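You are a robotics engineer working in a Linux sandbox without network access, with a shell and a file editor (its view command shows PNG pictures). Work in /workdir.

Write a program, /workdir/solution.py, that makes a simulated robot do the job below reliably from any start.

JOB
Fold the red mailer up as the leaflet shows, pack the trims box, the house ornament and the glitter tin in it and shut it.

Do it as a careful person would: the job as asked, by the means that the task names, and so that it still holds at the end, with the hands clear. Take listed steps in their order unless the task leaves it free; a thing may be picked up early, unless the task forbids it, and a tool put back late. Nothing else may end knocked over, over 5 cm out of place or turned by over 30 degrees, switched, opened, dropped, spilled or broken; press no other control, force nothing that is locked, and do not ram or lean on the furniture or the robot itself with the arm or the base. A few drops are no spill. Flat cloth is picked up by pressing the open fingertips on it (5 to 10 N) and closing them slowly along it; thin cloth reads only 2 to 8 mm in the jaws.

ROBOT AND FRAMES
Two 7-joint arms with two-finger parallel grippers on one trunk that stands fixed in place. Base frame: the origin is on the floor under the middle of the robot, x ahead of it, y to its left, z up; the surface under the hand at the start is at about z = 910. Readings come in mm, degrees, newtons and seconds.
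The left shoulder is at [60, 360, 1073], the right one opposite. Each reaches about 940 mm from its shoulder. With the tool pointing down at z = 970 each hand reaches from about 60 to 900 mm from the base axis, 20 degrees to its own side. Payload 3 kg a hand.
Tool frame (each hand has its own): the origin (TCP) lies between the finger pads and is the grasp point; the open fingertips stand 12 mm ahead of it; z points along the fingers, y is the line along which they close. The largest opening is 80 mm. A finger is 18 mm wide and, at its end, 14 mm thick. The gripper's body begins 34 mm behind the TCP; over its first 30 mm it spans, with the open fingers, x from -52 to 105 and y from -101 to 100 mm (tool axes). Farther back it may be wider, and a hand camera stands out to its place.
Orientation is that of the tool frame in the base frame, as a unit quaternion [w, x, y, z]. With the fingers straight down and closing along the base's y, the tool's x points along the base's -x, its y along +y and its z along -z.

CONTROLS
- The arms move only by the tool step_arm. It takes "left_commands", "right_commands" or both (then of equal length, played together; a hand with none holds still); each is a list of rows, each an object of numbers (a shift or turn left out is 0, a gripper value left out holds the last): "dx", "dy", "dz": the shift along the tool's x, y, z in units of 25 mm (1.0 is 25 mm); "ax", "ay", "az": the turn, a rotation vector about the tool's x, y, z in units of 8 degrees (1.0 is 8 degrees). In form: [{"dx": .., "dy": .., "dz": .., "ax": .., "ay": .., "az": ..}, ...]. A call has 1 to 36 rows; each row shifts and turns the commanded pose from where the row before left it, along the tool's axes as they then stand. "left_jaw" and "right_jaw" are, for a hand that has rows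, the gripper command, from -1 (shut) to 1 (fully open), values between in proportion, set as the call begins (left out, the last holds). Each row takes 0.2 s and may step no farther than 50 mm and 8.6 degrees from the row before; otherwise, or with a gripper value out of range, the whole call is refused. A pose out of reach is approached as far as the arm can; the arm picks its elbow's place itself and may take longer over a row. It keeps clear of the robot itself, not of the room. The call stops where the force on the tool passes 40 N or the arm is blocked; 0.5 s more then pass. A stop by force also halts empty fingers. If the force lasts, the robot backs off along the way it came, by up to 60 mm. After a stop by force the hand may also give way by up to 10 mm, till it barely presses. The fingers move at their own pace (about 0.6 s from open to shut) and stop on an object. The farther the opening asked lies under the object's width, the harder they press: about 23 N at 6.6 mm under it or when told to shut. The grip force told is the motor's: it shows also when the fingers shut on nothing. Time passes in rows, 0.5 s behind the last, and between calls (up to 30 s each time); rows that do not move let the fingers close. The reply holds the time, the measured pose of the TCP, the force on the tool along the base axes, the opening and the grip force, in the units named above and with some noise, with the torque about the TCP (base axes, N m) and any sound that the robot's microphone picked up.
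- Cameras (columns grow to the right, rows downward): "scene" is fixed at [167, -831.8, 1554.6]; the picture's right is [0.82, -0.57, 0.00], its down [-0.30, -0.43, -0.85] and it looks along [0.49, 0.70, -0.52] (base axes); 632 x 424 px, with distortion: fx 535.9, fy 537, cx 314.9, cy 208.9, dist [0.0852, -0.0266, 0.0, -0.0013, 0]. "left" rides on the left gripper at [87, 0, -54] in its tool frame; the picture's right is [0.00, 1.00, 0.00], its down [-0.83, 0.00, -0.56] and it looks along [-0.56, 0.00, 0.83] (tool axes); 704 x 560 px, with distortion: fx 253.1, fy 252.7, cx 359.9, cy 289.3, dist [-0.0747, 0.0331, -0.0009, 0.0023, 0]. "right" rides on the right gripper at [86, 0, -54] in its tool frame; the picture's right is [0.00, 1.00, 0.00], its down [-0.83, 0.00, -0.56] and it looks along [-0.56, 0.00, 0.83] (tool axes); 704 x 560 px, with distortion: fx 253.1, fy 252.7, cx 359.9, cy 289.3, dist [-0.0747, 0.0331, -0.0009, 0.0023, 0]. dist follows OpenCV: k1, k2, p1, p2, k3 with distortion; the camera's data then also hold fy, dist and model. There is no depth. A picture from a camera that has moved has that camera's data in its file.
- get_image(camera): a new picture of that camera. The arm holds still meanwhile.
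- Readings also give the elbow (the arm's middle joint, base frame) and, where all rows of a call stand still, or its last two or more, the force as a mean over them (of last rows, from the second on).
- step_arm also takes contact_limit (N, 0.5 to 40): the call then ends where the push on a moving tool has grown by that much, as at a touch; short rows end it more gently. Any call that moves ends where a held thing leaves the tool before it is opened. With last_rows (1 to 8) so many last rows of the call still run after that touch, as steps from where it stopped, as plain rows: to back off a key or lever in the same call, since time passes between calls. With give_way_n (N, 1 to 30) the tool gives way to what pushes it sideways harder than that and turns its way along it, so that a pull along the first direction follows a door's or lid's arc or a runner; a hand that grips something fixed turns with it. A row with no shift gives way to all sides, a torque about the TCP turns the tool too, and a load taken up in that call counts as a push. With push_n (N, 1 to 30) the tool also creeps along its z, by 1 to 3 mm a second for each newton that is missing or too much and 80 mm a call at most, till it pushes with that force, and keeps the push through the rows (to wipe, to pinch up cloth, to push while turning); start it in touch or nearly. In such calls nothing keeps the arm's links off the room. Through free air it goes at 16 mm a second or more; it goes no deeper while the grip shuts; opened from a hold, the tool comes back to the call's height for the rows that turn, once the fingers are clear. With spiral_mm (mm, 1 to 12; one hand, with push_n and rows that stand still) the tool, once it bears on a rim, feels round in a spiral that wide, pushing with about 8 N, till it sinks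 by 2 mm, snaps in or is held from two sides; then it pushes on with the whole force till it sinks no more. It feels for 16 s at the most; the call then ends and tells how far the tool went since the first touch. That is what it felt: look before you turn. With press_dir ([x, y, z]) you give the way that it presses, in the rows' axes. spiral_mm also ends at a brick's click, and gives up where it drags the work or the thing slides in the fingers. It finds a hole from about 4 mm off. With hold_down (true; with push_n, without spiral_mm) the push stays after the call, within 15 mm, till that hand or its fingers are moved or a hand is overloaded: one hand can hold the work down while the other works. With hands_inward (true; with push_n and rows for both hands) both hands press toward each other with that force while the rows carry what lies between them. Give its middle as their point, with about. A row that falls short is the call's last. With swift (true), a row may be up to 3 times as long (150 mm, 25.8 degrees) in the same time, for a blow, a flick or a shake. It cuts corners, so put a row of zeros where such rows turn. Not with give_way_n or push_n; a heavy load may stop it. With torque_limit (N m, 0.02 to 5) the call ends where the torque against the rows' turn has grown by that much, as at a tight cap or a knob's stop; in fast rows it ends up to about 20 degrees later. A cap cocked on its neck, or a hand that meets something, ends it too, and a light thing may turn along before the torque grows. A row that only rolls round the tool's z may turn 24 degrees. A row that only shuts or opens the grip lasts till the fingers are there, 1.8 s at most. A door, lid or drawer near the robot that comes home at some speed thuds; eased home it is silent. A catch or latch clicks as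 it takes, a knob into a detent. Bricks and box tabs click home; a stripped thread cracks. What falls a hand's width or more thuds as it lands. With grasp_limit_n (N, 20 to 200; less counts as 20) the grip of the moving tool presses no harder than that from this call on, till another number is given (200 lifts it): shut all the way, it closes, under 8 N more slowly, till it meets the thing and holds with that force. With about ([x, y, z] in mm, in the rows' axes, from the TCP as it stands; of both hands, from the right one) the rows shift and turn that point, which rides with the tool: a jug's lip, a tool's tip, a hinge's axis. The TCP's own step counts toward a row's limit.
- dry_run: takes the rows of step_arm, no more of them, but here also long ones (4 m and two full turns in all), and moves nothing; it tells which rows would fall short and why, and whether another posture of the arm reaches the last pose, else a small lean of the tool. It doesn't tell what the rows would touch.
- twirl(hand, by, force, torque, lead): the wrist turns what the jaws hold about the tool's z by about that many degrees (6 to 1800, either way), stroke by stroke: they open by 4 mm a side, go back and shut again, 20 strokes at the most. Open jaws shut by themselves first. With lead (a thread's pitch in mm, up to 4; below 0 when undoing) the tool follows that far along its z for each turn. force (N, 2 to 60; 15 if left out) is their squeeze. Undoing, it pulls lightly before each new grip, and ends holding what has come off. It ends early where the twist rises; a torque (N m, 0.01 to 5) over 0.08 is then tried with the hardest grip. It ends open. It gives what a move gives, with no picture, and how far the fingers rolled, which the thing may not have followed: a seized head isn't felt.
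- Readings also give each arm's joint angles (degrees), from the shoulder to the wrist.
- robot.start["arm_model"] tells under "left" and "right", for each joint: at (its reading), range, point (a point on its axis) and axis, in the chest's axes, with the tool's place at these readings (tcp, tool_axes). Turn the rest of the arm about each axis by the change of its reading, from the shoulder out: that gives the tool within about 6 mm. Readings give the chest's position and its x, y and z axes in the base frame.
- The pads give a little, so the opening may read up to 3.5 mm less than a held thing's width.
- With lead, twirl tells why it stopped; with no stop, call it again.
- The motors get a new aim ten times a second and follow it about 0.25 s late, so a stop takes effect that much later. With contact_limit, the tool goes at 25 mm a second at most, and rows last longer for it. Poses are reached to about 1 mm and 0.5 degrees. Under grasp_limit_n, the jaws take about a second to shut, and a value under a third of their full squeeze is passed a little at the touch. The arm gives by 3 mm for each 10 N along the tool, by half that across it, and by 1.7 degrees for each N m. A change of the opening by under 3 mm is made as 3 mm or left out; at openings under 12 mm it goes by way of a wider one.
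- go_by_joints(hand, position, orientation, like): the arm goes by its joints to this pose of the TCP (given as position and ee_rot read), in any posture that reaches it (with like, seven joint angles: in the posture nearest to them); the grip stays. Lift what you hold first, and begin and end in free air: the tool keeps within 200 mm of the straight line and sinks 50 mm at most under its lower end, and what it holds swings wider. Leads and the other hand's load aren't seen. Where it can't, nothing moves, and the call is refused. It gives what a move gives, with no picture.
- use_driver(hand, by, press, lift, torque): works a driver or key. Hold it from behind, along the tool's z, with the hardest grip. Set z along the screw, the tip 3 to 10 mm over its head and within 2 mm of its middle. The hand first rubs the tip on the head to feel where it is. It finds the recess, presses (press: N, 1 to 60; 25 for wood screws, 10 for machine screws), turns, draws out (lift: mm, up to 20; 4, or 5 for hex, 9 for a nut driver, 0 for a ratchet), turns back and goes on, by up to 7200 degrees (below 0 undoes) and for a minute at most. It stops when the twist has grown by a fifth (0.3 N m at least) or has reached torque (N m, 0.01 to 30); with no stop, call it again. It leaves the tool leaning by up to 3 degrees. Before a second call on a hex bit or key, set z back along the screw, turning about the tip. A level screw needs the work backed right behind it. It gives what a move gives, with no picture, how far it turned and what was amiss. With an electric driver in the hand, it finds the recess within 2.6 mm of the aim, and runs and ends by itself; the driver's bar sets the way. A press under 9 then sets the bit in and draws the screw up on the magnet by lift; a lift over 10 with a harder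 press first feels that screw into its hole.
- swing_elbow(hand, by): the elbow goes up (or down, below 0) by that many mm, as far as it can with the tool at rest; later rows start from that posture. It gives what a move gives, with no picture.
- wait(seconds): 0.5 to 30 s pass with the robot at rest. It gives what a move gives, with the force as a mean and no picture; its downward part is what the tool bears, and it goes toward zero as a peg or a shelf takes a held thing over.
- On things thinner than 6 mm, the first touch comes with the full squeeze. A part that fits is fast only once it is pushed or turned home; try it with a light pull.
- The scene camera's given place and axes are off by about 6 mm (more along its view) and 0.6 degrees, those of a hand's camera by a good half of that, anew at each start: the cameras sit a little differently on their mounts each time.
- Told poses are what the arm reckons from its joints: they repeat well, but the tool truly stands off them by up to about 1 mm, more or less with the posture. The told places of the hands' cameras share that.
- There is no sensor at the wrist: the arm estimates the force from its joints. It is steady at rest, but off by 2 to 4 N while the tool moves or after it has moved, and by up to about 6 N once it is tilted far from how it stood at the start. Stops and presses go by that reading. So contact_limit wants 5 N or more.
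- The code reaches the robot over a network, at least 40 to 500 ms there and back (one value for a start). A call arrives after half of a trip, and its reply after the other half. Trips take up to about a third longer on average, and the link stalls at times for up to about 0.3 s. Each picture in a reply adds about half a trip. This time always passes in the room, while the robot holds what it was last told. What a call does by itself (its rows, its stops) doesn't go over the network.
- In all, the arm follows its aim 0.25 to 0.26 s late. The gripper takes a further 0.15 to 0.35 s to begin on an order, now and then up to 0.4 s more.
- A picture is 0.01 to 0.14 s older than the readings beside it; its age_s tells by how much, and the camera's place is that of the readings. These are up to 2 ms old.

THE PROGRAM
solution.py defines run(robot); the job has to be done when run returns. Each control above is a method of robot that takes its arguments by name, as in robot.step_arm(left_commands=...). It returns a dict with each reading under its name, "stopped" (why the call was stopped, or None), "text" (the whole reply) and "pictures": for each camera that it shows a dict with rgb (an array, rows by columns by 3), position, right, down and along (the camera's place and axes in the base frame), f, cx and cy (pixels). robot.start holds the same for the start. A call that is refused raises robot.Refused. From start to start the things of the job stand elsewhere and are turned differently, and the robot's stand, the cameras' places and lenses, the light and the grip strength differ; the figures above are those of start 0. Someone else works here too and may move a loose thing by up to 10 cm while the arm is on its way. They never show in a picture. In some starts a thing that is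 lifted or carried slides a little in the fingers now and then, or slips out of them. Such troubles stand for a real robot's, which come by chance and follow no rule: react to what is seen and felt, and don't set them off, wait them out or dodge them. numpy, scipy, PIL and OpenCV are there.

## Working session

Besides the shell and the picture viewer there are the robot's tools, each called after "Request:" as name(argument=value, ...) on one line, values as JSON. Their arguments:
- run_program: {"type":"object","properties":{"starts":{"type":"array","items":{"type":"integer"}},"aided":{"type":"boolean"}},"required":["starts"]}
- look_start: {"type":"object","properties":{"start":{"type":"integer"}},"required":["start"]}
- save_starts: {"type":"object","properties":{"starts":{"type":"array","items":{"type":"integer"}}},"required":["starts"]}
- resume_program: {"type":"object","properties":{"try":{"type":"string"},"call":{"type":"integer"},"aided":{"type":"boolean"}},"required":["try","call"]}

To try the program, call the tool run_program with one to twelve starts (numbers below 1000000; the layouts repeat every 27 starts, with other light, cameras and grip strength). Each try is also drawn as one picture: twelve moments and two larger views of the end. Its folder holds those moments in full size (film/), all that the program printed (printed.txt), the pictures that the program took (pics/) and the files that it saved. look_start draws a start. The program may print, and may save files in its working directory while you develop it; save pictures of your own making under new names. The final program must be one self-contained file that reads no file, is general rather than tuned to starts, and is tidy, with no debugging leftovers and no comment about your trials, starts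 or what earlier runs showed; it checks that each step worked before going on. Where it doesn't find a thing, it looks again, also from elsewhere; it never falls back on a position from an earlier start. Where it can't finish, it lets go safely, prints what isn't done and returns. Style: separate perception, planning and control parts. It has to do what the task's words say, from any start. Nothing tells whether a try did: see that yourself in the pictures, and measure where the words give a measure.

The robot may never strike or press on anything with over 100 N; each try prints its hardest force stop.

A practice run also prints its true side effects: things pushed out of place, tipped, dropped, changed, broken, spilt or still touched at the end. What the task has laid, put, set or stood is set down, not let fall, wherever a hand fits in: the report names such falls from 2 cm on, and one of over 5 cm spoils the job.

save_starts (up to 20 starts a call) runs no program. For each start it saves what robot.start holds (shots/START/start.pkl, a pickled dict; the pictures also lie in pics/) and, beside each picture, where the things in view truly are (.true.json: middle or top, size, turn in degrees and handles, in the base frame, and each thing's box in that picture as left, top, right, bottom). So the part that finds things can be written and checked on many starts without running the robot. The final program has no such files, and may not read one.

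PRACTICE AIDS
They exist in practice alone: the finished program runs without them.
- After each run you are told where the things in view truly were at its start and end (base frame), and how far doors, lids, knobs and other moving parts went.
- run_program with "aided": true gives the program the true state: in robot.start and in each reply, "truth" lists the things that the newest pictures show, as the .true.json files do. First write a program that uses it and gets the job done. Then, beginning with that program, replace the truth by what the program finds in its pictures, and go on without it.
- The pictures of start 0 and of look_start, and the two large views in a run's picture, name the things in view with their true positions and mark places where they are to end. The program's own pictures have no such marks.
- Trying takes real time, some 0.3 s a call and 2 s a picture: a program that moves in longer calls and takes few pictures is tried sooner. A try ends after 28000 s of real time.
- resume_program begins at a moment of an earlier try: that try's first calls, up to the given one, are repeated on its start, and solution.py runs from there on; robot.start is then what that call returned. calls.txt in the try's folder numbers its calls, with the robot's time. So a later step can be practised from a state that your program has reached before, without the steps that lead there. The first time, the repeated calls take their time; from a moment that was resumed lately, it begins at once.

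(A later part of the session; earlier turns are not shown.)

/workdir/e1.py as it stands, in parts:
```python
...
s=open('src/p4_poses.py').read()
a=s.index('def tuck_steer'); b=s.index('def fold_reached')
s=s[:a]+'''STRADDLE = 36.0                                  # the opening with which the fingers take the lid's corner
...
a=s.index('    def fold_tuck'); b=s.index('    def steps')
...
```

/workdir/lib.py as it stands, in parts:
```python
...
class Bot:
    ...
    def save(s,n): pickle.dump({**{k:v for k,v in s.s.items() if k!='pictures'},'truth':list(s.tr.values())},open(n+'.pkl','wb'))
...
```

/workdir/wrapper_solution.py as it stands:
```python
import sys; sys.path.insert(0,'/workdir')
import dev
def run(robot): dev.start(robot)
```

```bash
cd /workdir && cat dev.py | head -150; python - <<'E'
from PIL import Image
import glob
fs=['runs/161_start176/pics/%s.png'%n for n in ('264_right','266_left','271_left','314_right','315_left','321_left')]
im=Image.new('RGB',(704*3,560*2))
for i,f in enumerate(fs): im.paste(Image.open(f),(704*(i%3),560*(i//3)))
im.resize((1584,840)).save('/tmp/a.png')
E
```

```text
"""dev wrapper: logs estimates against truth, saves the job at each step"""
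import sys,pickle,traceback,glob,time
sys.path.insert(0,'/workdir')
import main; from main import *
np.set_printoptions(precision=1,suppress=True,linewidth=200)
F=[]
def log(*a):
    if not F: F.append(open('log.txt','w'))
    print(*a,file=F[0],flush=True)
def where():
    f=[x for x in traceback.extract_stack() if x.filename.endswith('main.py') and x.name not in('move','go','go_both','<listcomp>','set_jaws','attempt')]
    return '>'.join(x.name for x in f[-2:])+':%d'%f[-1].lineno if f else ''
short=lambda n:''.join(w[0] for w in n.split())
class Proxy:
    def __init__(s,r,n=0): s.r=r; s.n=n; s.Refused=r.Refused; s.start=r.start; s.tr={}; s.raw=[(c,p,{k:v for k,v in r.start.items() if k!='pictures'}) for c,p in r.start.get('pictures',{}).items()]; s.last=r.start; s.all=[]; s.note(r.start)
    def note(s,x):
        for t in x.get('truth') or []:
            o=s.tr.get(t['name'])
            if o and t['name'] in (*THINGS,'red mailer') and np.linalg.norm(np.subtract(t['centre'],o['centre']))>12: log('  .#%d MOVED'%s.n,t['name'],np.round([*o['centre'],o['yaw']]).astype(int),'->',np.round([*t['centre'],t['yaw'],t.get('tilt',0)]).astype(int),'since',o['n'])
            s.tr[t['name']]={**t,'n':s.n}; s.all.append(t)
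    def inside(s,x):
        T={t['name']:t for t in x.get('truth') or []}; m=T.get('red mailer'); L=s.__dict__.setdefault('ins',{})
        if not m: return
        if m.get('tilt',0)>2 and L: log('  .#%d mailer tilt'%s.n,m['tilt'])
        if m.get('tilt',0)>2: return
        for name in THINGS:
            if name in T:
                P=inverse(flat_pose(*m['centre'],m['yaw']))@flat_pose(*T[name]['centre'],T[name]['yaw']); q=np.array([P[0,3],P[1,3],wrap(yaw_of(P),180)*(name!='glitter tin')])
                if abs(P[0,3])>90 or abs(P[1,3])>50 or P[2,3]>15: continue
                if name not in L or np.abs(q-L[name]).max()>2: log('  #%d INBOX'%s.n,name,q); L[name]=q
    def dry_run(s,**k):
        x=s.r.dry_run(**k); s.n+=1
        if not x['text'].startswith('every row'): log('  #%d DRY'%s.n,where(),x['text'][:230].replace('\n',' '))
        return x
    def get_image(s,**k):
        x=s.r.get_image(**k); s.n+=1; s.note(x)
        s.vlog(k['camera'],x)
        if s.raw is not None: s.raw.append((k['camera'],x['pictures'][k['camera']],{a:b for a,b in s.last.items() if a!='pictures'}))
        return x
    def vlog(s,c,x):
        with open('views.pkl','ab') as f: pickle.dump((s.n,c,{a:b for a,b in x['pictures'][c].items() if a!='rgb'},{a:b for a,b in s.last.items() if a not in('pictures','text','truth')},dict(s.job.world.state),dict(s.job.world.things),x.get('truth')),f)
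    def step_arm(s,**k):
        x=s.last=s.r.step_arm(**k); s.n+=1; s.note(x); s.inside(x); H=[h for h in SIDES if h+'_commands' in k]
        ang=' '.join(short(t['name'][11:])+'=%d'%t['now'] for t in x.get('truth') or [] if 'now' in t and 'mailer' in t['name'] and abs(t['now'])>1.5 and abs(t['now']-89.5)>2)
        for t in x.get('truth') or []:
            for h in H:
                if t['name'] in THINGS and 40<x[h+'_gripper_width']<56:
                    P=make_pose(x[h+'_position'],Rotation.from_quat(np.roll(x[h+'_ee_rot'],-1)).as_matrix()); q=apply(inverse(P),t['centre'])
                    if np.linalg.norm(q)<50: ang+=' HELD%s tilt %d'%(q,t.get('tilt',0))
        heard=[l for l in x['text'].splitlines() if l.startswith('heard')]
        log('  .#%d t=%.0f'%(s.n,x['t']),where(),*['%s p%s F%s w%.1f g%.0f'%(h[0],np.round(x[h+'_position']).astype(int),np.round(x[h+'_force']).astype(int),x[h+'_gripper_width'],x[h+'_finger_force']) for h in H],ang,'|',*[str(np.round(x[h+'_joint angles']).astype(int)) for h in H])
        if x['stopped'] or heard: log('  #%d'%s.n,where(),(x['stopped'] or '')[:110],*heard)
        return x
    def __getattr__(s,name):
        def f(**k): x=s.last=getattr(s.r,name)(**k); s.n+=1; s.note(x); log('  #%d'%s.n,name,where(),x['stopped'] or '',*[str(np.round(x[h+'_joint angles']).astype(int)) for h in SIDES]); return x
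        return f
def start(robot,first=0,last=99,src=None,patch=None,at=None,call=None,trouble=False):
    job=Job(robot); n=0
    if src:
        d=pickle.load(open('/workdir/runs/%s/job%d.pkl'%(src,first if at is None else at),'rb')); n=d.pop('n'); job.__dict__.update(d); job.arms.reading=robot.start; job.world.__dict__.setdefault('rests',{})
        if call: n=call; job.arms.aim={h:job.arms.pose(h) for h in SIDES}
    p=job.arms.robot=Proxy(robot,n); p.job=job; p.raw=None if src else p.raw; W=World
    def report(self,tag,st=None,share=0):
        st=st or self.state; m=p.tr.get('red mailer'); o=[]
        for name in CREASES:
            t=p.tr.get('red mailer '+{'front':'front wall','back':'back wall','tuck':'tuck flap'}.get(name,name.replace('outer','outer wall').replace('inner','inner wall').replace('top','wall top').replace('wing','lid wing')))
            if t and p.n-t['n']<4 and (abs(t['now']-st[name])>2.5 or abs(t['now'])>15 and abs(t['now']-90)>1.5): o.append('%s=%d%+.0f'%(short(name),t['now'],st[name]-t['now']))
            elif not t and abs(st[name])>15: o.append('%s~%d'%(short(name),st[name]))
        log(' #%d'%p.n,tag,'%.2f'%share,np.round([st['x'],st['y'],st['yaw']]).astype(int),'err',np.array([st['x']-m['centre'][0],st['y']-m['centre'][1],wrap(st['yaw']-m['yaw'])]) if m else '',*o)
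    def hook(cls,name,after):
        g=getattr(cls,name)
        def f(self,*a,**k): r=g(self,*a,**k); after(self,r,*a); return r
        setattr(cls,name,f)
    def thing(self,r,views,name):
        t=p.tr.get(name); P=self.things[name]
        log(' #%d'%p.n,name,r,np.round([*P[:2,3],yaw_of(P)]).astype(int),'err',(np.r_[P[:3,3]+[0,0,9]-t['centre'],wrap(yaw_of(P)-t['yaw'],180)],t['tilt']) if t else '', apply(inverse(self.mailer),t['centre']) if t else '')
    hook(W,'track',lambda self,r,*a:report(self,where().split(':')[0],*r)); hook(W,'calibrate',lambda self,r,*a:report(self,'calibrate')); hook(W,'track_thing',thing)
    hook(World,'locate',lambda self,r,*a:'drift' in where() and log(' #%d check'%p.n,traceback.extract_stack()[-5].name,'%.2f'%r[1],np.array([r[0][k]-self.state[k] for k in('x','y','yaw')]),'true',np.array([*p.tr['red mailer']['centre'][:2],p.tr['red mailer']['yaw']])-[self.state[k] for k in('x','y','yaw')] if 'red mailer' in p.tr else ''))
    def fallen(self,r,views,name,*a):
        t=p.tr.get(name); P=self.things[name]; log(' #%d fallen'%p.n,name,r,'%.2f'%SF[0],'h%d'%self.standing_height(name),np.round([*P[:2,3],yaw_of(P)]).astype(int),'true',np.round([*t['centre'],t['yaw'],t['tilt']]).astype(int))
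    SF=[0]; sf=main.search_fallen
    def sf2(*a): r=sf(*a); SF[0]=r[0]; return r
    main.search_fallen=sf2; hook(W,'find_fallen',fallen)
    gb=Arms.go_back
    def go_back(self): log('== TROUBLE #%d'%p.n,sys.exc_info()[1]); gb(self)
    Arms.go_back=go_back
    if patch: patch(job)
    for i,(name,step) in enumerate(job.steps()):
        if i<first: continue
        job.arms.robot=None; pickle.dump({**{k:v for k,v in job.__dict__.items() if not callable(v)},'n':p.n},open('job%d.pkl'%i,'wb')); job.arms.robot=p
        if i>=last: break
        log('== %d %s call %d t=%.0f'%(i,name,p.n,job.arms.reading['t']))
        if trouble and i==first:
            def step(step=step):
                if not job.setbacks: raise Trouble('resumed')
                step()
        try: ok=job.attempt(name,step)
        except Exception: log(traceback.format_exc()); raise
        if i==0 and p.raw: pickle.dump((p.raw,p.all),open('survey.pkl','wb')); p.raw=None
        if not ok: log('== FAILED',name); return job
    log('== END call %d t=%.0f'%(p.n,job.arms.reading['t']))
    return job
```

View /tmp/a.png

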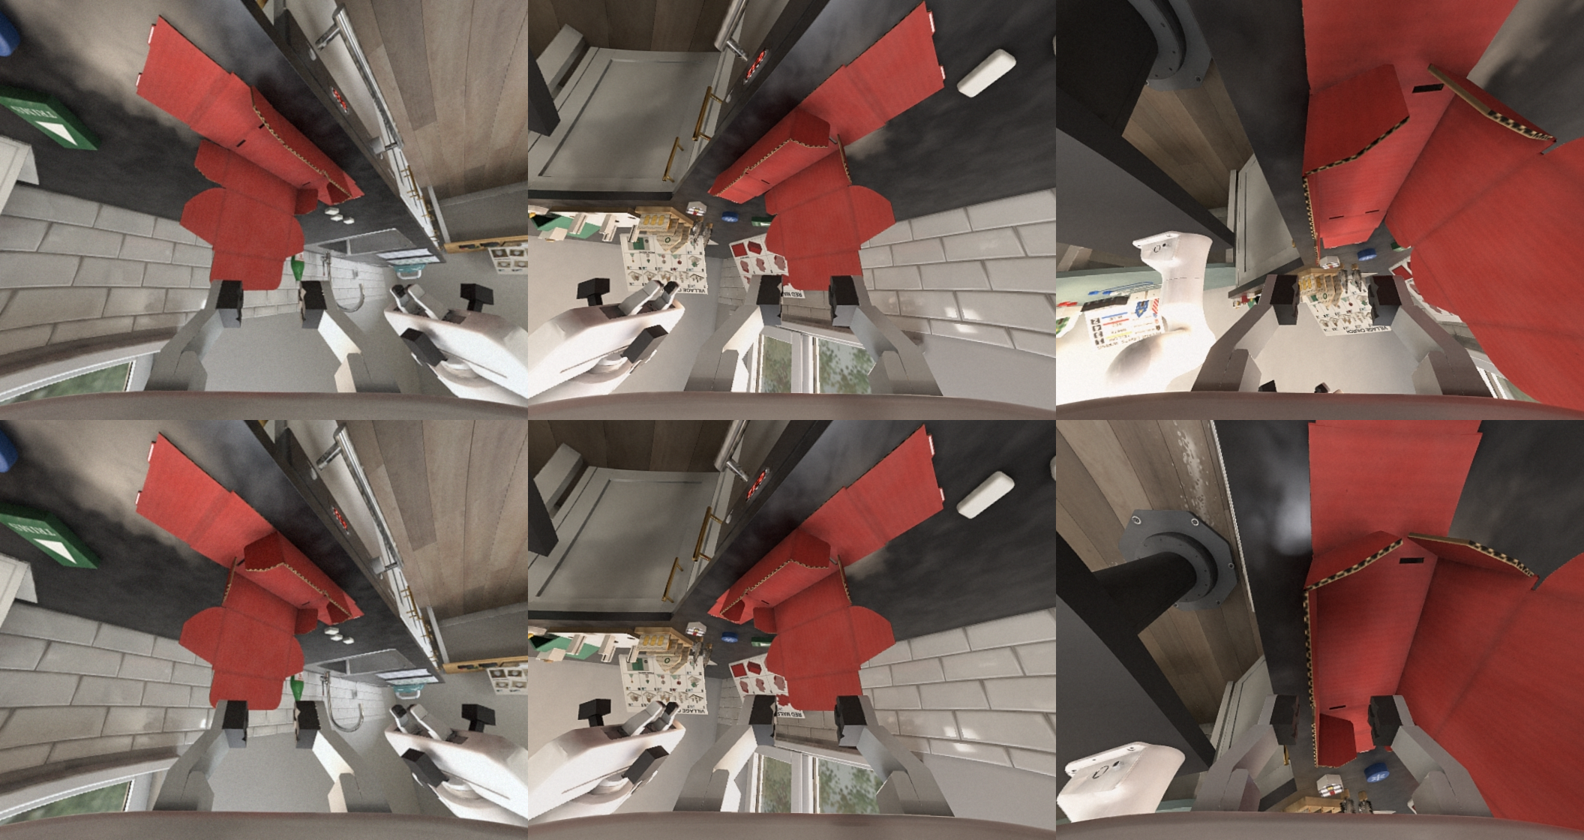

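```bash
cd /workdir && cp wrapper_solution.py solution.py
```

```text
(no output)
```

Request:
resume_program(try="161_start176", call=99999)

```text
refused: call: 1 to 432 in that try
```

Request:
run_program(starts=[176,187,188,189,190,191,192,193,194,195,196,197], aided=true)

```text
start 176: the program ran to its end; ended at 1321 s after 836 calls; force stops 0; side effects: none; picture: runs/162_start176/film.png
truly, at the start (base frame, mm): red mailer middle [617.0, 52.0, 911.0], turned -106.0 degrees; trims box middle [737.0, -217.0, 919.0], turned -51.0 degrees; red mailer inside top [621.0, 51.0, 913.0], turned -106.0 degrees; house ornament middle [526.0, -266.0, 919.0], turned 9.0 degrees; glitter tin middle [630.0, -259.0, 919.0], turned 67.0 degrees; window wall middle [442.0, -390.0, 949.0], turned -135.0 degrees; window wall middle [472.0, -420.0, 949.0], turned -135.0 degrees; red door gable middle [502.0, -450.0, 975.0], turned -135.0 degrees; red mailer left front ear middle [567.0, 190.0, 911.0], turned to -0.0 degrees (shut 90.0, open 0.0); red mailer left outer wall middle [654.0, 180.0, 911.0], turned to -0.0 degrees (shut 90.0, open 0.0); red mailer front wall middle [533.0, 76.0, 911.0], turned to 0.0 degrees (shut 90.0, open 0.0); blue window gable middle [531.0, -480.0, 975.0], turned -135.0 degrees; snowy tree middle [565.0, -357.0, 957.0], turned -90.0 degrees; red mailer left wall top middle [664.0, 215.0, 911.0], turned to 0.0 degrees (shut 90.0, open 0.0); wall holder middle [487.0, -435.0, 919.0], turned -135.0 degrees; red mailer left inner wall middle [675.0, 251.0, 911.0], turned to 0.0 degrees (shut 90.0, open 0.0)
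truly, at the end (base frame, mm): red mailer right wall top middle [563.0, -5.0, 980.0], turned to 89.4 degrees (shut 90.0, open 0.0); red mailer left wall top middle [561.0, 185.0, 980.0], turned to 89.2 degrees (shut 90.0, open 0.0); red mailer left front ear middle [530.0, 185.0, 944.0], turned to 89.5 degrees (shut 90.0, open 0.0); red mailer right lid wing middle [564.0, 3.0, 953.0], turned to 90.5 degrees (shut 90.0, open 0.0); red mailer left lid wing middle [562.0, 176.0, 953.0], turned to 91.2 degrees (shut 90.0, open 0.0); red mailer right outer wall middle [563.0, -9.0, 946.0], turned to 89.6 degrees (shut 90.0, open 0.0); red mailer left outer wall middle [561.0, 188.0, 946.0], turned to 89.6 degrees (shut 90.0, open 0.0); red mailer right inner wall middle [563.0, -2.0, 946.0], turned to 90.0 degrees (shut 90.0, open 0.0); red mailer left inner wall middle [561.0, 181.0, 946.0], turned to 90.2 degrees (shut 90.0, open 0.0); red mailer lid middle [562.0, 90.0, 978.0], turned to 90.9 degrees (shut 90.0, open 0.0); red mailer front wall middle [508.0, 89.0, 945.0], turned to 89.3 degrees (shut 90.0, open 0.0); red mailer tuck flap middle [511.0, 89.0, 945.0], turned to 88.7 degrees (shut 90.0, open 0.0); dishwasher tablet middle [620.0, 360.0, 917.0], turned -66.0 degrees; dishwasher tablet middle [635.0, 420.0, 917.0], turned -78.0 degrees; dishwasher program dial middle [453.0, 315.0, 797.0], turned to 0.0 degrees (shut 0.0, open 240.0); dishwasher tablet middle [620.0, 480.0, 917.0], turned -90.0 degrees
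truly, parts that move: red mailer left front ear turns from 90 (shut) to 0 (open) degrees: -0 at the start, -27.9 to 124.6 on the way, 89.5 at the end; red mailer left outer wall turns from 90 (shut) to 0 (open) degrees: -0 at the start, -0 to 90.3 on the way, 89.6 at the end; red mailer front wall turns from 90 (shut) to 0 (open) degrees: 0 at the start, 0 to 147 on the way, 89.3 at the end; red mailer left wall top turns from 90 (shut) to 0 (open) degrees: 0 at the start, -0.1 to 99.2 on the way, 89.2 at the end; red mailer left inner wall turns from 90 (shut) to 0 (open) degrees: 0 at the start, -0.1 to 109.5 on the way, 90.2 at the end; red mailer right back ear turns from 90 (shut) to 0 (open) degrees: 0 at the start, -28.4 to 134 on the way, 89.5 at the end; red mailer right wall top turns from 90 (shut) to 0 (open) degrees: 0 at the start, -0.6 to 98.4 on the way, 89.4 at the end; red mailer right outer wall turns from 90 (shut) to 0 (open) degrees: -0 at the start, -2.2 to 90.2 on the way, 89.6 at the end
Trying to roll the right wall in: the right wall didn't roll in.
Trying to pack the house ornament: the thing left the fingers.
Trying to pack the house ornament: there is no room to take the house ornament.
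Trying to pack the house ornament: there is no room to take the house ornament.

start 187: the program ran to its end; ended at 1102 s after 680 calls; force stops 0; side effects: none; picture: runs/162_start187/film.png
truly, at the start (base frame, mm): red mailer middle [532.0, 155.0, 911.0], turned -90.0 degrees; trims box middle [792.0, -54.0, 919.0], turned -21.0 degrees; red mailer inside top [536.0, 155.0, 913.0], turned -90.0 degrees; house ornament middle [600.0, -149.0, 919.0], turned -112.0 degrees; glitter tin middle [696.0, -150.0, 919.0], turned 128.0 degrees; snowy tree middle [565.0, -257.0, 957.0], turned -90.0 degrees; snowy tree middle [618.0, -310.0, 957.0], turned -90.0 degrees; red door gable middle [502.0, -350.0, 975.0], turned -135.0 degrees; window wall middle [442.0, -290.0, 949.0], turned -135.0 degrees; window wall middle [472.0, -320.0, 949.0], turned -135.0 degrees; red mailer right inner wall middle [531.0, -51.0, 911.0], turned to 0.0 degrees (shut 90.0, open 0.0); blue window gable middle [531.0, -380.0, 975.0], turned -135.0 degrees; red mailer right wall top middle [531.0, -15.0, 911.0], turned to 0.0 degrees (shut 90.0, open 0.0); wall holder middle [487.0, -335.0, 919.0], turned -135.0 degrees; red mailer right outer wall middle [532.0, 23.0, 911.0], turned to -0.0 degrees (shut 90.0, open 0.0); red mailer front wall middle [444.0, 156.0, 911.0], turned to -0.0 degrees (shut 90.0, open 0.0)
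truly, at the end (base frame, mm): red mailer left wall top middle [560.0, 195.0, 980.0], turned to 89.2 degrees (shut 90.0, open 0.0); red mailer right wall top middle [559.0, 4.0, 980.0], turned to 88.5 degrees (shut 90.0, open 0.0); red mailer left front ear middle [529.0, 195.0, 944.0], turned to 89.5 degrees (shut 90.0, open 0.0); red mailer right front ear middle [529.0, 4.0, 944.0], turned to 89.5 degrees (shut 90.0, open 0.0); red mailer left lid wing middle [561.0, 186.0, 953.0], turned to 91.7 degrees (shut 90.0, open 0.0); red mailer right lid wing middle [561.0, 13.0, 953.0], turned to 90.7 degrees (shut 90.0, open 0.0); red mailer left outer wall middle [560.0, 198.0, 946.0], turned to 89.6 degrees (shut 90.0, open 0.0); red mailer right outer wall middle [559.0, 1.0, 946.0], turned to 89.6 degrees (shut 90.0, open 0.0); red mailer left inner wall middle [560.0, 191.0, 946.0], turned to 90.2 degrees (shut 90.0, open 0.0); red mailer right inner wall middle [559.0, 8.0, 946.0], turned to 90.9 degrees (shut 90.0, open 0.0); red mailer lid middle [560.0, 99.0, 978.0], turned to 90.8 degrees (shut 90.0, open 0.0); red mailer front wall middle [505.0, 99.0, 945.0], turned to 89.2 degrees (shut 90.0, open 0.0); red mailer tuck flap middle [508.0, 99.0, 945.0], turned to 88.9 degrees (shut 90.0, open 0.0); window wall middle [442.0, -290.0, 949.0], turned -135.0 degrees; red mailer back wall middle [613.0, 99.0, 946.0], turned to 91.1 degrees (shut 90.0, open 0.0); snowy tree middle [565.0, -257.0, 957.0], turned -90.0 degrees
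truly, parts that move: red mailer right inner wall turns from 90 (shut) to 0 (open) degrees: 0 at the start, 0 to 109.5 on the way, 90.9 at the end; red mailer right wall top turns from 90 (shut) to 0 (open) degrees: 0 at the start, -0.7 to 98.8 on the way, 88.5 at the end; red mailer right outer wall turns from 90 (shut) to 0 (open) degrees: -0 at the start, -1.6 to 90.4 on the way, 89.6 at the end; red mailer front wall turns from 90 (shut) to 0 (open) degrees: -0 at the start, -0 to 148.7 on the way, 89.2 at the end; red mailer left wall top turns from 90 (shut) to 0 (open) degrees: 0 at the start, 0 to 99 on the way, 89.2 at the end; red mailer left outer wall turns from 90 (shut) to 0 (open) degrees: -0 at the start, -0 to 90.4 on the way, 89.6 at the end; red mailer right back ear turns from 90 (shut) to 0 (open) degrees: 0 at the start, -26.1 to 133.2 on the way, 89.5 at the end; red mailer left back ear turns from 90 (shut) to 0 (open) degrees: 0 at the start, -26.1 to 135.9 on the way, 89.5 at the end

start 188: the program ran to its end; ended at 951 s after 626 calls; force stops 0; side effects: none; picture: runs/162_start188/film.png
truly, at the start (base frame, mm): red mailer middle [614.0, 129.0, 911.0], turned -149.0 degrees; trims box middle [603.0, -234.0, 919.0], turned 175.0 degrees; red mailer inside top [616.0, 126.0, 913.0], turned -149.0 degrees; house ornament middle [494.0, -201.0, 919.0], turned 75.0 degrees; glitter tin middle [701.0, -198.0, 919.0], turned -92.0 degrees; red mailer front wall middle [569.0, 204.0, 911.0], turned to 0.0 degrees (shut 90.0, open 0.0); red mailer left front ear middle [671.0, 264.0, 911.0], turned to -0.0 degrees (shut 90.0, open 0.0); red mailer left outer wall middle [727.0, 197.0, 911.0], turned to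 -0.0 degrees (shut 90.0, open 0.0); snowy tree middle [515.0, -357.0, 957.0], turned -90.0 degrees; red door gable middle [452.0, -450.0, 975.0], turned -135.0 degrees; window wall middle [422.0, -420.0, 949.0], turned -135.0 degrees; window wall middle [392.0, -390.0, 949.0], turned -135.0 degrees; red mailer left wall top middle [759.0, 216.0, 911.0], turned to 0.0 degrees (shut 90.0, open 0.0); blue window gable middle [481.0, -479.0, 975.0], turned -135.0 degrees; snowy tree middle [568.0, -410.0, 957.0], turned -90.0 degrees; dishwasher tablet middle [570.0, 360.0, 917.0], turned -66.0 degrees
truly, at the end (base frame, mm): red mailer right wall top middle [521.0, -26.0, 980.0], turned to 89.6 degrees (shut 90.0, open 0.0); red mailer left wall top middle [517.0, 165.0, 979.0], turned to 91.1 degrees (shut 90.0, open 0.0); red mailer right front ear middle [490.0, -26.0, 944.0], turned to 89.5 degrees (shut 90.0, open 0.0); red mailer left front ear middle [487.0, 164.0, 944.0], turned to 89.5 degrees (shut 90.0, open 0.0); red mailer right lid wing middle [522.0, -17.0, 952.0], turned to 90.4 degrees (shut 90.0, open 0.0); red mailer left lid wing middle [519.0, 156.0, 952.0], turned to 90.8 degrees (shut 90.0, open 0.0); red mailer right outer wall middle [521.0, -29.0, 946.0], turned to 89.6 degrees (shut 90.0, open 0.0); red mailer right inner wall middle [521.0, -22.0, 946.0], turned to 89.8 degrees (shut 90.0, open 0.0); red mailer left outer wall middle [517.0, 168.0, 946.0], turned to 89.6 degrees (shut 90.0, open 0.0); red mailer left inner wall middle [518.0, 161.0, 946.0], turned to 88.3 degrees (shut 90.0, open 0.0); red mailer lid middle [519.0, 69.0, 977.0], turned to 91.2 degrees (shut 90.0, open 0.0); red mailer front wall middle [465.0, 69.0,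 945.0], turned to 89.3 degrees (shut 90.0, open 0.0); red mailer tuck flap middle [468.0, 69.0, 945.0], turned to 88.4 degrees (shut 90.0, open 0.0); red mailer back wall middle [572.0, 70.0, 946.0], turned to 91.1 degrees (shut 90.0, open 0.0); dishwasher tablet middle [570.0, 360.0, 917.0], turned -66.0 degrees; window wall middle [392.0, -390.0, 949.0], turned -135.0 degrees
truly, parts that move: red mailer front wall turns from 90 (shut) to 0 (open) degrees: 0 at the start, 0 to 146.5 on the way, 89.3 at the end; red mailer left front ear turns from 90 (shut) to 0 (open) degrees: -0 at the start, -26.5 to 127.8 on the way, 89.5 at the end; red mailer left outer wall turns from 90 (shut) to 0 (open) degrees: -0 at the start, -0.2 to 90.4 on the way, 89.6 at the end; red mailer left wall top turns from 90 (shut) to 0 (open) degrees: 0 at the start, 0 to 99.4 on the way, 91.1 at the end; red mailer right lid wing turns from 90 (shut) to 0 (open) degrees: 0 at the start, -1.5 to 171.9 on the way, 90.4 at the end; red mailer lid turns from 90 (shut) to 0 (open) degrees: -0 at the start, -6.8 to 91.2 on the way, 91.2 at the end; red mailer right back ear turns from 90 (shut) to 0 (open) degrees: 0 at the start, -26.7 to 132.9 on the way, 89.5 at the end; red mailer tuck flap turns from 90 (shut) to 0 (open) degrees: -0 at the start, -0 to 108.5 on the way, 88.4 at the end

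start 189: the program ran to its end; ended at 991 s after 656 calls; force stops 0; side effects: none; picture: runs/162_start189/film.png
truly, at the start (base frame, mm): red mailer middle [593.0, 109.0, 911.0], turned -66.0 degrees; trims box middle [669.0, -227.0, 919.0], turned 82.0 degrees; red mailer inside top [596.0, 110.0, 913.0], turned -66.0 degrees; house ornament middle [480.0, -78.0, 919.0], turned -33.0 degrees; glitter tin middle [473.0, -224.0, 919.0], turned 100.0 degrees; snowy tree middle [515.0, -307.0, 957.0], turned -90.0 degrees; window wall middle [392.0, -340.0, 949.0], turned -135.0 degrees; window wall middle [422.0, -370.0, 949.0], turned -135.0 degrees; red door gable middle [452.0, -400.0, 975.0], turned -135.0 degrees; snowy tree middle [568.0, -360.0, 957.0], turned -90.0 degrees; blue window gable middle [481.0, -430.0, 975.0], turned -135.0 degrees; red mailer left back ear middle [624.0, 252.0, 911.0], turned to 0.0 degrees (shut 90.0, open 0.0); red mailer left outer wall middle [540.0, 230.0, 911.0], turned to -0.0 degrees (shut 90.0, open 0.0); wall holder middle [437.0, -385.0, 919.0], turned -135.0 degrees; red mailer back wall middle [674.0, 144.0, 911.0], turned to -0.0 degrees (shut 90.0, open 0.0); red mailer left wall top middle [524.0, 264.0, 911.0], turned to 0.0 degrees (shut 90.0, open 0.0)
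truly, at the end (base frame, mm): red mailer left wall top middle [522.0, 194.0, 980.0], turned to 89.2 degrees (shut 90.0, open 0.0); red mailer right wall top middle [520.0, 4.0, 980.0], turned to 88.4 degrees (shut 90.0, open 0.0); red mailer right front ear middle [490.0, 4.0, 944.0], turned to 89.5 degrees (shut 90.0, open 0.0); red mailer left front ear middle [491.0, 194.0, 944.0], turned to 89.5 degrees (shut 90.0, open 0.0); red mailer left lid wing middle [523.0, 186.0, 953.0], turned to 89.5 degrees (shut 90.0, open 0.0); red mailer right lid wing middle [521.0, 12.0, 953.0], turned to 90.8 degrees (shut 90.0, open 0.0); red mailer left outer wall middle [522.0, 198.0, 946.0], turned to 89.6 degrees (shut 90.0, open 0.0); red mailer right outer wall middle [520.0, 0.0, 946.0], turned to 89.6 degrees (shut 90.0, open 0.0); red mailer left inner wall middle [522.0, 190.0, 946.0], turned to 90.2 degrees (shut 90.0, open 0.0); red mailer right inner wall middle [520.0, 8.0, 946.0], turned to 91.0 degrees (shut 90.0, open 0.0); red mailer lid middle [521.0, 99.0, 978.0], turned to 90.8 degrees (shut 90.0, open 0.0); red mailer front wall middle [467.0, 100.0, 945.0], turned to 89.2 degrees (shut 90.0, open 0.0); red mailer tuck flap middle [470.0, 100.0, 945.0], turned to 88.9 degrees (shut 90.0, open 0.0); red mailer back wall middle [574.0, 98.0, 946.0], turned to 91.1 degrees (shut 90.0, open 0.0); dishwasher tablet middle [570.0, 410.0, 917.0], turned -66.0 degrees; window wall middle [392.0, -340.0, 949.0], turned -135.0 degrees
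truly, parts that move: red mailer left back ear turns from 90 (shut) to 0 (open) degrees: 0 at the start, -27.2 to 134.6 on the way, 89.5 at the end; red mailer left outer wall turns from 90 (shut) to 0 (open) degrees: -0 at the start, -0 to 90.3 on the way, 89.6 at the end; red mailer back wall turns from 90 (shut) to 0 (open) degrees: -0 at the start, -0.1 to 148.6 on the way, 91.1 at the end; red mailer left wall top turns from 90 (shut) to 0 (open) degrees: 0 at the start, 0 to 99.1 on the way, 89.2 at the end; red mailer right outer wall turns from 90 (shut) to 0 (open) degrees: -0 at the start, -0.9 to 90.4 on the way, 89.6 at the end; red mailer right wall top turns from 90 (shut) to 0 (open) degrees: 0 at the start, -0.5 to 98.3 on the way, 88.4 at the end; red mailer right front ear turns from 90 (shut) to 0 (open) degrees: -0 at the start, -28.8 to 125.9 on the way, 89.5 at the end; red mailer right inner wall turns from 90 (shut) to 0 (open) degrees: 0 at the start, 0 to 112.5 on the way, 91 at the end

start 190: the program ran to its end; ended at 1234 s after 757 calls; force stops 0; side effects: none; picture: runs/162_start190/film.png
truly, at the start (base frame, mm): red mailer middle [615.0, 42.0, 911.0], turned -70.0 degrees; trims box middle [830.0, -233.0, 919.0], turned 9.0 degrees; red mailer inside top [619.0, 43.0, 913.0], turned -70.0 degrees; house ornament middle [814.0, -134.0, 919.0], turned -63.0 degrees; glitter tin middle [602.0, -238.0, 919.0], turned 59.0 degrees; window wall middle [492.0, -440.0, 949.0], turned -135.0 degrees; red mailer left front ear middle [493.0, 123.0, 911.0], turned to -0.0 degrees (shut 90.0, open 0.0); snowy tree middle [615.0, -407.0, 957.0], turned -90.0 degrees; red mailer left wall top middle [556.0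, 201.0, 911.0], turned to 0.0 degrees (shut 90.0, open 0.0); red mailer left outer wall middle [569.0, 166.0, 911.0], turned to -0.0 degrees (shut 90.0, open 0.0); window wall middle [522.0, -470.0, 949.0], turned -135.0 degrees; red mailer left inner wall middle [543.0, 236.0, 911.0], turned to 0.0 degrees (shut 90.0, open 0.0); red door gable middle [552.0, -500.0, 975.0], turned -135.0 degrees; blue window gable middle [581.0, -529.0, 975.0], turned -135.0 degrees; red mailer front wall middle [533.0, 11.0, 911.0], turned to -0.0 degrees (shut 90.0, open 0.0); red mailer left back ear middle [655.0, 183.0, 911.0], turned to 0.0 degrees (shut 90.0, open 0.0)
truly, at the end (base frame, mm): red mailer right wall top middle [576.0, -42.0, 980.0], turned to 88.9 degrees (shut 90.0, open 0.0); red mailer left wall top middle [573.0, 148.0, 980.0], turned to 89.6 degrees (shut 90.0, open 0.0); red mailer right front ear middle [545.0, -42.0, 944.0], turned to 89.5 degrees (shut 90.0, open 0.0); red mailer left front ear middle [543.0, 148.0, 944.0], turned to 89.5 degrees (shut 90.0, open 0.0); red mailer right lid wing middle [577.0, -33.0, 953.0], turned to 91.0 degrees (shut 90.0, open 0.0); red mailer left lid wing middle [575.0, 140.0, 953.0], turned to 91.4 degrees (shut 90.0, open 0.0); red mailer right outer wall middle [576.0, -45.0, 946.0], turned to 89.6 degrees (shut 90.0, open 0.0); red mailer left outer wall middle [573.0, 152.0, 946.0], turned to 89.6 degrees (shut 90.0, open 0.0); red mailer right inner wall middle [576.0, -38.0, 946.0], turned to 90.4 degrees (shut 90.0, open 0.0); red mailer left inner wall middle [573.0, 144.0, 946.0], turned to 89.8 degrees (shut 90.0, open 0.0); red mailer lid middle [575.0, 53.0, 978.0], turned to 90.9 degrees (shut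 90.0, open 0.0); red mailer front wall middle [520.0, 52.0, 945.0], turned to 89.3 degrees (shut 90.0, open 0.0); red mailer tuck flap middle [523.0, 52.0, 945.0], turned to 88.8 degrees (shut 90.0, open 0.0); dishwasher tablet middle [670.0, 310.0, 917.0], turned -66.0 degrees; dishwasher program dial middle [503.0, 265.0, 797.0], turned to 0.0 degrees (shut 0.0, open 240.0); dishwasher tablet middle [685.0, 370.0, 917.0], turned -78.0 degrees
truly, parts that move: red mailer left front ear turns from 90 (shut) to 0 (open) degrees: -0 at the start, -28.4 to 122.7 on the way, 89.5 at the end; red mailer left wall top turns from 90 (shut) to 0 (open) degrees: 0 at the start, 0 to 99.1 on the way, 89.6 at the end; red mailer left outer wall turns from 90 (shut) to 0 (open) degrees: -0 at the start, -0 to 90.4 on the way, 89.6 at the end; red mailer left inner wall turns from 90 (shut) to 0 (open) degrees: 0 at the start, 0 to 108.3 on the way, 89.8 at the end; red mailer front wall turns from 90 (shut) to 0 (open) degrees: -0 at the start, -0 to 147.6 on the way, 89.3 at the end; red mailer left back ear turns from 90 (shut) to 0 (open) degrees: 0 at the start, -25.9 to 133.6 on the way, 89.5 at the end; red mailer right outer wall turns from 90 (shut) to 0 (open) degrees: -0 at the start, -0.3 to 90.3 on the way, 89.6 at the end; red mailer right front ear turns from 90 (shut) to 0 (open) degrees: -0 at the start, -28.4 to 125.5 on the way, 89.5 at the end
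Trying to pack the glitter tin: the thing left the fingers.

start 191: the program ran to its end; ended at 1263 s after 667 calls; force stops 1, the hardest at 40 N; side effects: none; picture: runs/162_start191/film.png
truly, at the start (base frame, mm): red mailer middle [630.0, 126.0, 911.0], turned -92.0 degrees; trims box middle [798.0, -95.0, 919.0], turned 25.0 degrees; red mailer inside top [634.0, 126.0, 913.0], turned -92.0 degrees; house ornament middle [500.0, -160.0, 919.0], turned -166.0 degrees; glitter tin middle [640.0, -185.0, 919.0], turned -36.0 degrees; red mailer left front ear middle [546.0, 248.0, 911.0], turned to -0.0 degrees (shut 90.0, open 0.0); red mailer front wall middle [542.0, 129.0, 911.0], turned to 0.0 degrees (shut 90.0, open 0.0); red mailer left outer wall middle [633.0, 259.0, 911.0], turned to -0.0 degrees (shut 90.0, open 0.0); red mailer left wall top middle [634.0, 296.0, 911.0], turned to 0.0 degrees (shut 90.0, open 0.0); red mailer left inner wall middle [636.0, 333.0, 911.0], turned to 0.0 degrees (shut 90.0, open 0.0); window wall middle [442.0, -290.0, 949.0], turned -135.0 degrees; window wall middle [472.0, -320.0, 949.0], turned -135.0 degrees; red door gable middle [502.0, -350.0, 975.0], turned -135.0 degrees; red mailer left back ear middle [720.0, 243.0, 911.0], turned to 0.0 degrees (shut 90.0, open 0.0); snowy tree middle [565.0, -257.0, 957.0], turned -90.0 degrees; red mailer right front ear middle [540.0, 10.0, 911.0], turned to -0.0 degrees (shut 90.0, open 0.0)
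truly, at the end (base frame, mm): red mailer left wall top middle [560.0, 195.0, 980.0], turned to 89.5 degrees (shut 90.0, open 0.0); red mailer right wall top middle [561.0, 5.0, 980.0], turned to 89.6 degrees (shut 90.0, open 0.0); red mailer left front ear middle [529.0, 195.0, 944.0], turned to 89.5 degrees (shut 90.0, open 0.0); red mailer right front ear middle [530.0, 5.0, 944.0], turned to 89.5 degrees (shut 90.0, open 0.0); red mailer left lid wing middle [562.0, 186.0, 952.0], turned to 93.5 degrees (shut 90.0, open 0.0); red mailer right lid wing middle [562.0, 14.0, 952.0], turned to 92.3 degrees (shut 90.0, open 0.0); red mailer left outer wall middle [560.0, 199.0, 946.0], turned to 89.6 degrees (shut 90.0, open 0.0); red mailer right outer wall middle [561.0, 2.0, 946.0], turned to 89.6 degrees (shut 90.0, open 0.0); red mailer left inner wall middle [560.0, 192.0, 946.0], turned to 89.9 degrees (shut 90.0, open 0.0); red mailer right inner wall middle [561.0, 9.0, 946.0], turned to 89.8 degrees (shut 90.0, open 0.0); red mailer lid middle [561.0, 100.0, 977.0], turned to 91.4 degrees (shut 90.0, open 0.0); red mailer front wall middle [506.0, 100.0, 945.0], turned to 89.3 degrees (shut 90.0, open 0.0); red mailer tuck flap middle [509.0, 100.0, 944.0], turned to 88.2 degrees (shut 90.0, open 0.0); window wall middle [442.0, -290.0, 949.0], turned -135.0 degrees; snowy tree middle [565.0, -257.0, 957.0], turned -90.0 degrees; window wall middle [472.0, -320.0, 949.0], turned -135.0 degrees
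truly, parts that move: red mailer left front ear turns from 90 (shut) to 0 (open) degrees: -0 at the start, -29.2 to 127.5 on the way, 89.5 at the end; red mailer front wall turns from 90 (shut) to 0 (open) degrees: 0 at the start, 0 to 147.8 on the way, 89.3 at the end; red mailer left outer wall turns from 90 (shut) to 0 (open) degrees: -0 at the start, -0 to 90.3 on the way, 89.6 at the end; red mailer left wall top turns from 90 (shut) to 0 (open) degrees: 0 at the start, 0 to 99.2 on the way, 89.5 at the end; red mailer left inner wall turns from 90 (shut) to 0 (open) degrees: 0 at the start, -0.1 to 108.8 on the way, 89.9 at the end; red mailer left back ear turns from 90 (shut) to 0 (open) degrees: 0 at the start, -29.2 to 136.1 on the way, 89.5 at the end; red mailer right front ear turns from 90 (shut) to 0 (open) degrees: -0 at the start, -29.2 to 125.4 on the way, 89.5 at the end; red mailer right outer wall turns from 90 (shut) to 0 (open) degrees: -0 at the start, -1.8 to 90.4 on the way, 89.6 at the end

start 192: the program ran to its end; ended at 1180 s after 669 calls; force stops 0; side effects: none; picture: runs/162_start192/film.png
truly, at the start (base frame, mm): red mailer middle [544.0, 33.0, 911.0], turned -87.0 degrees; trims box middle [801.0, -123.0, 919.0], turned 152.0 degrees; red mailer inside top [548.0, 33.0, 913.0], turned -87.0 degrees; house ornament middle [611.0, -285.0, 919.0], turned -99.0 degrees; glitter tin middle [794.0, -245.0, 919.0], turned 31.0 degrees; red mailer left outer wall middle [538.0, 165.0, 911.0], turned to -0.0 degrees (shut 90.0, open 0.0); red mailer left back ear middle [625.0, 156.0, 911.0], turned to 0.0 degrees (shut 90.0, open 0.0); red mailer left wall top middle [536.0, 203.0, 911.0], turned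 to 0.0 degrees (shut 90.0, open 0.0); red mailer left inner wall middle [534.0, 239.0, 911.0], turned to 0.0 degrees (shut 90.0, open 0.0); red mailer left front ear middle [452.0, 147.0, 911.0], turned to -0.0 degrees (shut 90.0, open 0.0); red mailer left lid wing middle [713.0, 154.0, 911.0], turned to 0.0 degrees (shut 90.0, open 0.0); red mailer back wall middle [632.0, 37.0, 911.0], turned to -0.0 degrees (shut 90.0, open 0.0); window wall middle [442.0, -390.0, 949.0], turned -135.0 degrees; red mailer front wall middle [457.0, 28.0, 911.0], turned to -0.0 degrees (shut 90.0, open 0.0); red mailer lid middle [719.0, 42.0, 911.0], turned to -0.0 degrees (shut 90.0, open 0.0); window wall middle [472.0, -420.0, 949.0], turned -135.0 degrees
truly, at the end (base frame, mm): red mailer right wall top middle [562.0, -7.0, 980.0], turned to 88.5 degrees (shut 90.0, open 0.0); red mailer left wall top middle [567.0, 184.0, 980.0], turned to 89.7 degrees (shut 90.0, open 0.0); red mailer right front ear middle [531.0, -6.0, 944.0], turned to 89.5 degrees (shut 90.0, open 0.0); red mailer left front ear middle [537.0, 184.0, 944.0], turned to 89.5 degrees (shut 90.0, open 0.0); red mailer left lid wing middle [568.0, 174.0, 953.0], turned to 91.9 degrees (shut 90.0, open 0.0); red mailer right lid wing middle [563.0, 3.0, 953.0], turned to 92.7 degrees (shut 90.0, open 0.0); red mailer right outer wall middle [562.0, -10.0, 946.0], turned to 89.6 degrees (shut 90.0, open 0.0); red mailer left outer wall middle [567.0, 187.0, 946.0], turned to 89.6 degrees (shut 90.0, open 0.0); red mailer right inner wall middle [562.0, -3.0, 946.0], turned to 90.9 degrees (shut 90.0, open 0.0); red mailer left inner wall middle [567.0, 180.0, 946.0], turned to 89.7 degrees (shut 90.0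, open 0.0); red mailer lid middle [565.0, 88.0, 978.0], turned to 90.7 degrees (shut 90.0, open 0.0); red mailer front wall middle [510.0, 90.0, 945.0], turned to 89.3 degrees (shut 90.0, open 0.0); red mailer tuck flap middle [513.0, 90.0, 946.0], turned to 89.0 degrees (shut 90.0, open 0.0); dishwasher tablet middle [620.0, 360.0, 917.0], turned -66.0 degrees; red mailer back wall middle [618.0, 87.0, 946.0], turned to 91.1 degrees (shut 90.0, open 0.0); dishwasher tablet middle [635.0, 420.0, 917.0], turned -78.0 degrees
truly, parts that move: red mailer left outer wall turns from 90 (shut) to 0 (open) degrees: -0 at the start, -0.1 to 90.4 on the way, 89.6 at the end; red mailer left back ear turns from 90 (shut) to 0 (open) degrees: 0 at the start, -27.4 to 131.3 on the way, 89.5 at the end; red mailer left wall top turns from 90 (shut) to 0 (open) degrees: 0 at the start, 0 to 99 on the way, 89.7 at the end; red mailer left inner wall turns from 90 (shut) to 0 (open) degrees: 0 at the start, 0 to 109.7 on the way, 89.7 at the end; red mailer left front ear turns from 90 (shut) to 0 (open) degrees: -0 at the start, -30.4 to 125.6 on the way, 89.5 at the end; red mailer left lid wing turns from 90 (shut) to 0 (open) degrees: 0 at the start, -0.9 to 170 on the way, 91.9 at the end; red mailer back wall turns from 90 (shut) to 0 (open) degrees: -0 at the start, -0 to 148.3 on the way, 91.1 at the end; red mailer front wall turns from 90 (shut) to 0 (open) degrees: -0 at the start, -0 to 148 on the way, 89.3 at the end

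start 193: the program ran to its end; ended at 1123 s after 640 calls; force stops 1, the hardest at 40 N; side effects: none; picture: runs/162_start193/film.png
truly, at the start (base frame, mm): red mailer middle [636.0, 121.0, 911.0], turned -96.0 degrees; trims box middle [799.0, -124.0, 919.0], turned -98.0 degrees; red mailer inside top [640.0, 120.0, 913.0], turned -96.0 degrees; house ornament middle [598.0, -211.0, 919.0], turned -33.0 degrees; glitter tin middle [725.0, -208.0, 919.0], turned -158.0 degrees; red door gable middle [552.0, -400.0, 975.0], turned -135.0 degrees; snowy tree middle [615.0, -307.0, 957.0], turned -90.0 degrees; window wall middle [492.0, -340.0, 949.0], turned -135.0 degrees; window wall middle [522.0, -370.0, 949.0], turned -135.0 degrees; blue window gable middle [581.0, -429.0, 975.0], turned -135.0 degrees; snowy tree middle [668.0, -360.0, 957.0], turned -90.0 degrees; wall holder middle [537.0, -385.0, 919.0], turned -135.0 degrees; red mailer left front ear middle [562.0, 248.0, 911.0], turned to -0.0 degrees (shut 90.0, open 0.0); red mailer front wall middle [548.0, 130.0, 911.0], turned to 0.0 degrees (shut 90.0, open 0.0); red mailer left outer wall middle [650.0, 252.0, 911.0], turned to -0.0 degrees (shut 90.0, open 0.0); red mailer right inner wall middle [614.0, -85.0, 911.0], turned to 0.0 degrees (shut 90.0, open 0.0)
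truly, at the end (base frame, mm): red mailer right wall top middle [575.0, 4.0, 980.0], turned to 88.7 degrees (shut 90.0, open 0.0); red mailer left wall top middle [575.0, 195.0, 979.0], turned to 91.7 degrees (shut 90.0, open 0.0); red mailer right front ear middle [544.0, 4.0, 944.0], turned to 89.5 degrees (shut 90.0, open 0.0); red mailer left front ear middle [544.0, 195.0, 944.0], turned to 89.5 degrees (shut 90.0, open 0.0); red mailer right lid wing middle [576.0, 13.0, 953.0], turned to 91.6 degrees (shut 90.0, open 0.0); red mailer left lid wing middle [576.0, 186.0, 953.0], turned to 92.0 degrees (shut 90.0, open 0.0); red mailer right outer wall middle [575.0, 1.0, 946.0], turned to 89.6 degrees (shut 90.0, open 0.0); red mailer left outer wall middle [575.0, 198.0, 946.0], turned to 89.6 degrees (shut 90.0, open 0.0); red mailer right inner wall middle [575.0, 8.0, 946.0], turned to 90.7 degrees (shut 90.0, open 0.0); red mailer left inner wall middle [575.0, 191.0, 946.0], turned to 87.7 degrees (shut 90.0, open 0.0); red mailer lid middle [575.0, 100.0, 978.0], turned to 90.8 degrees (shut 90.0, open 0.0); red mailer front wall middle [520.0, 100.0, 945.0], turned to 89.3 degrees (shut 90.0, open 0.0); red mailer tuck flap middle [523.0, 100.0, 945.0], turned to 88.8 degrees (shut 90.0, open 0.0); red mailer back wall middle [628.0, 100.0, 946.0], turned to 91.1 degrees (shut 90.0, open 0.0); dishwasher tablet middle [670.0, 410.0, 917.0], turned -66.0 degrees; window wall middle [492.0, -340.0, 949.0], turned -135.0 degrees
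truly, parts that move: red mailer left front ear turns from 90 (shut) to 0 (open) degrees: -0 at the start, -30.6 to 123 on the way, 89.5 at the end; red mailer front wall turns from 90 (shut) to 0 (open) degrees: 0 at the start, 0 to 148.1 on the way, 89.3 at the end; red mailer left outer wall turns from 90 (shut) to 0 (open) degrees: -0 at the start, -0 to 90.4 on the way, 89.6 at the end; red mailer right inner wall turns from 90 (shut) to 0 (open) degrees: 0 at the start, 0 to 110.9 on the way, 90.7 at the end; red mailer right wall top turns from 90 (shut) to 0 (open) degrees: 0 at the start, -0.3 to 98.9 on the way, 88.7 at the end; red mailer right outer wall turns from 90 (shut) to 0 (open) degrees: -0 at the start, -2.3 to 90.3 on the way, 89.6 at the end; red mailer left wall top turns from 90 (shut) to 0 (open) degrees: 0 at the start, 0 to 99.2 on the way, 91.7 at the end; red mailer left inner wall turns from 90 (shut) to 0 (open) degrees: 0 at the start, 0 to 106.1 on the way, 87.7 at the end

start 194: the program ran to its end; ended at 1105 s after 755 calls; force stops 0; side effects: none; picture: runs/162_start194/film.png
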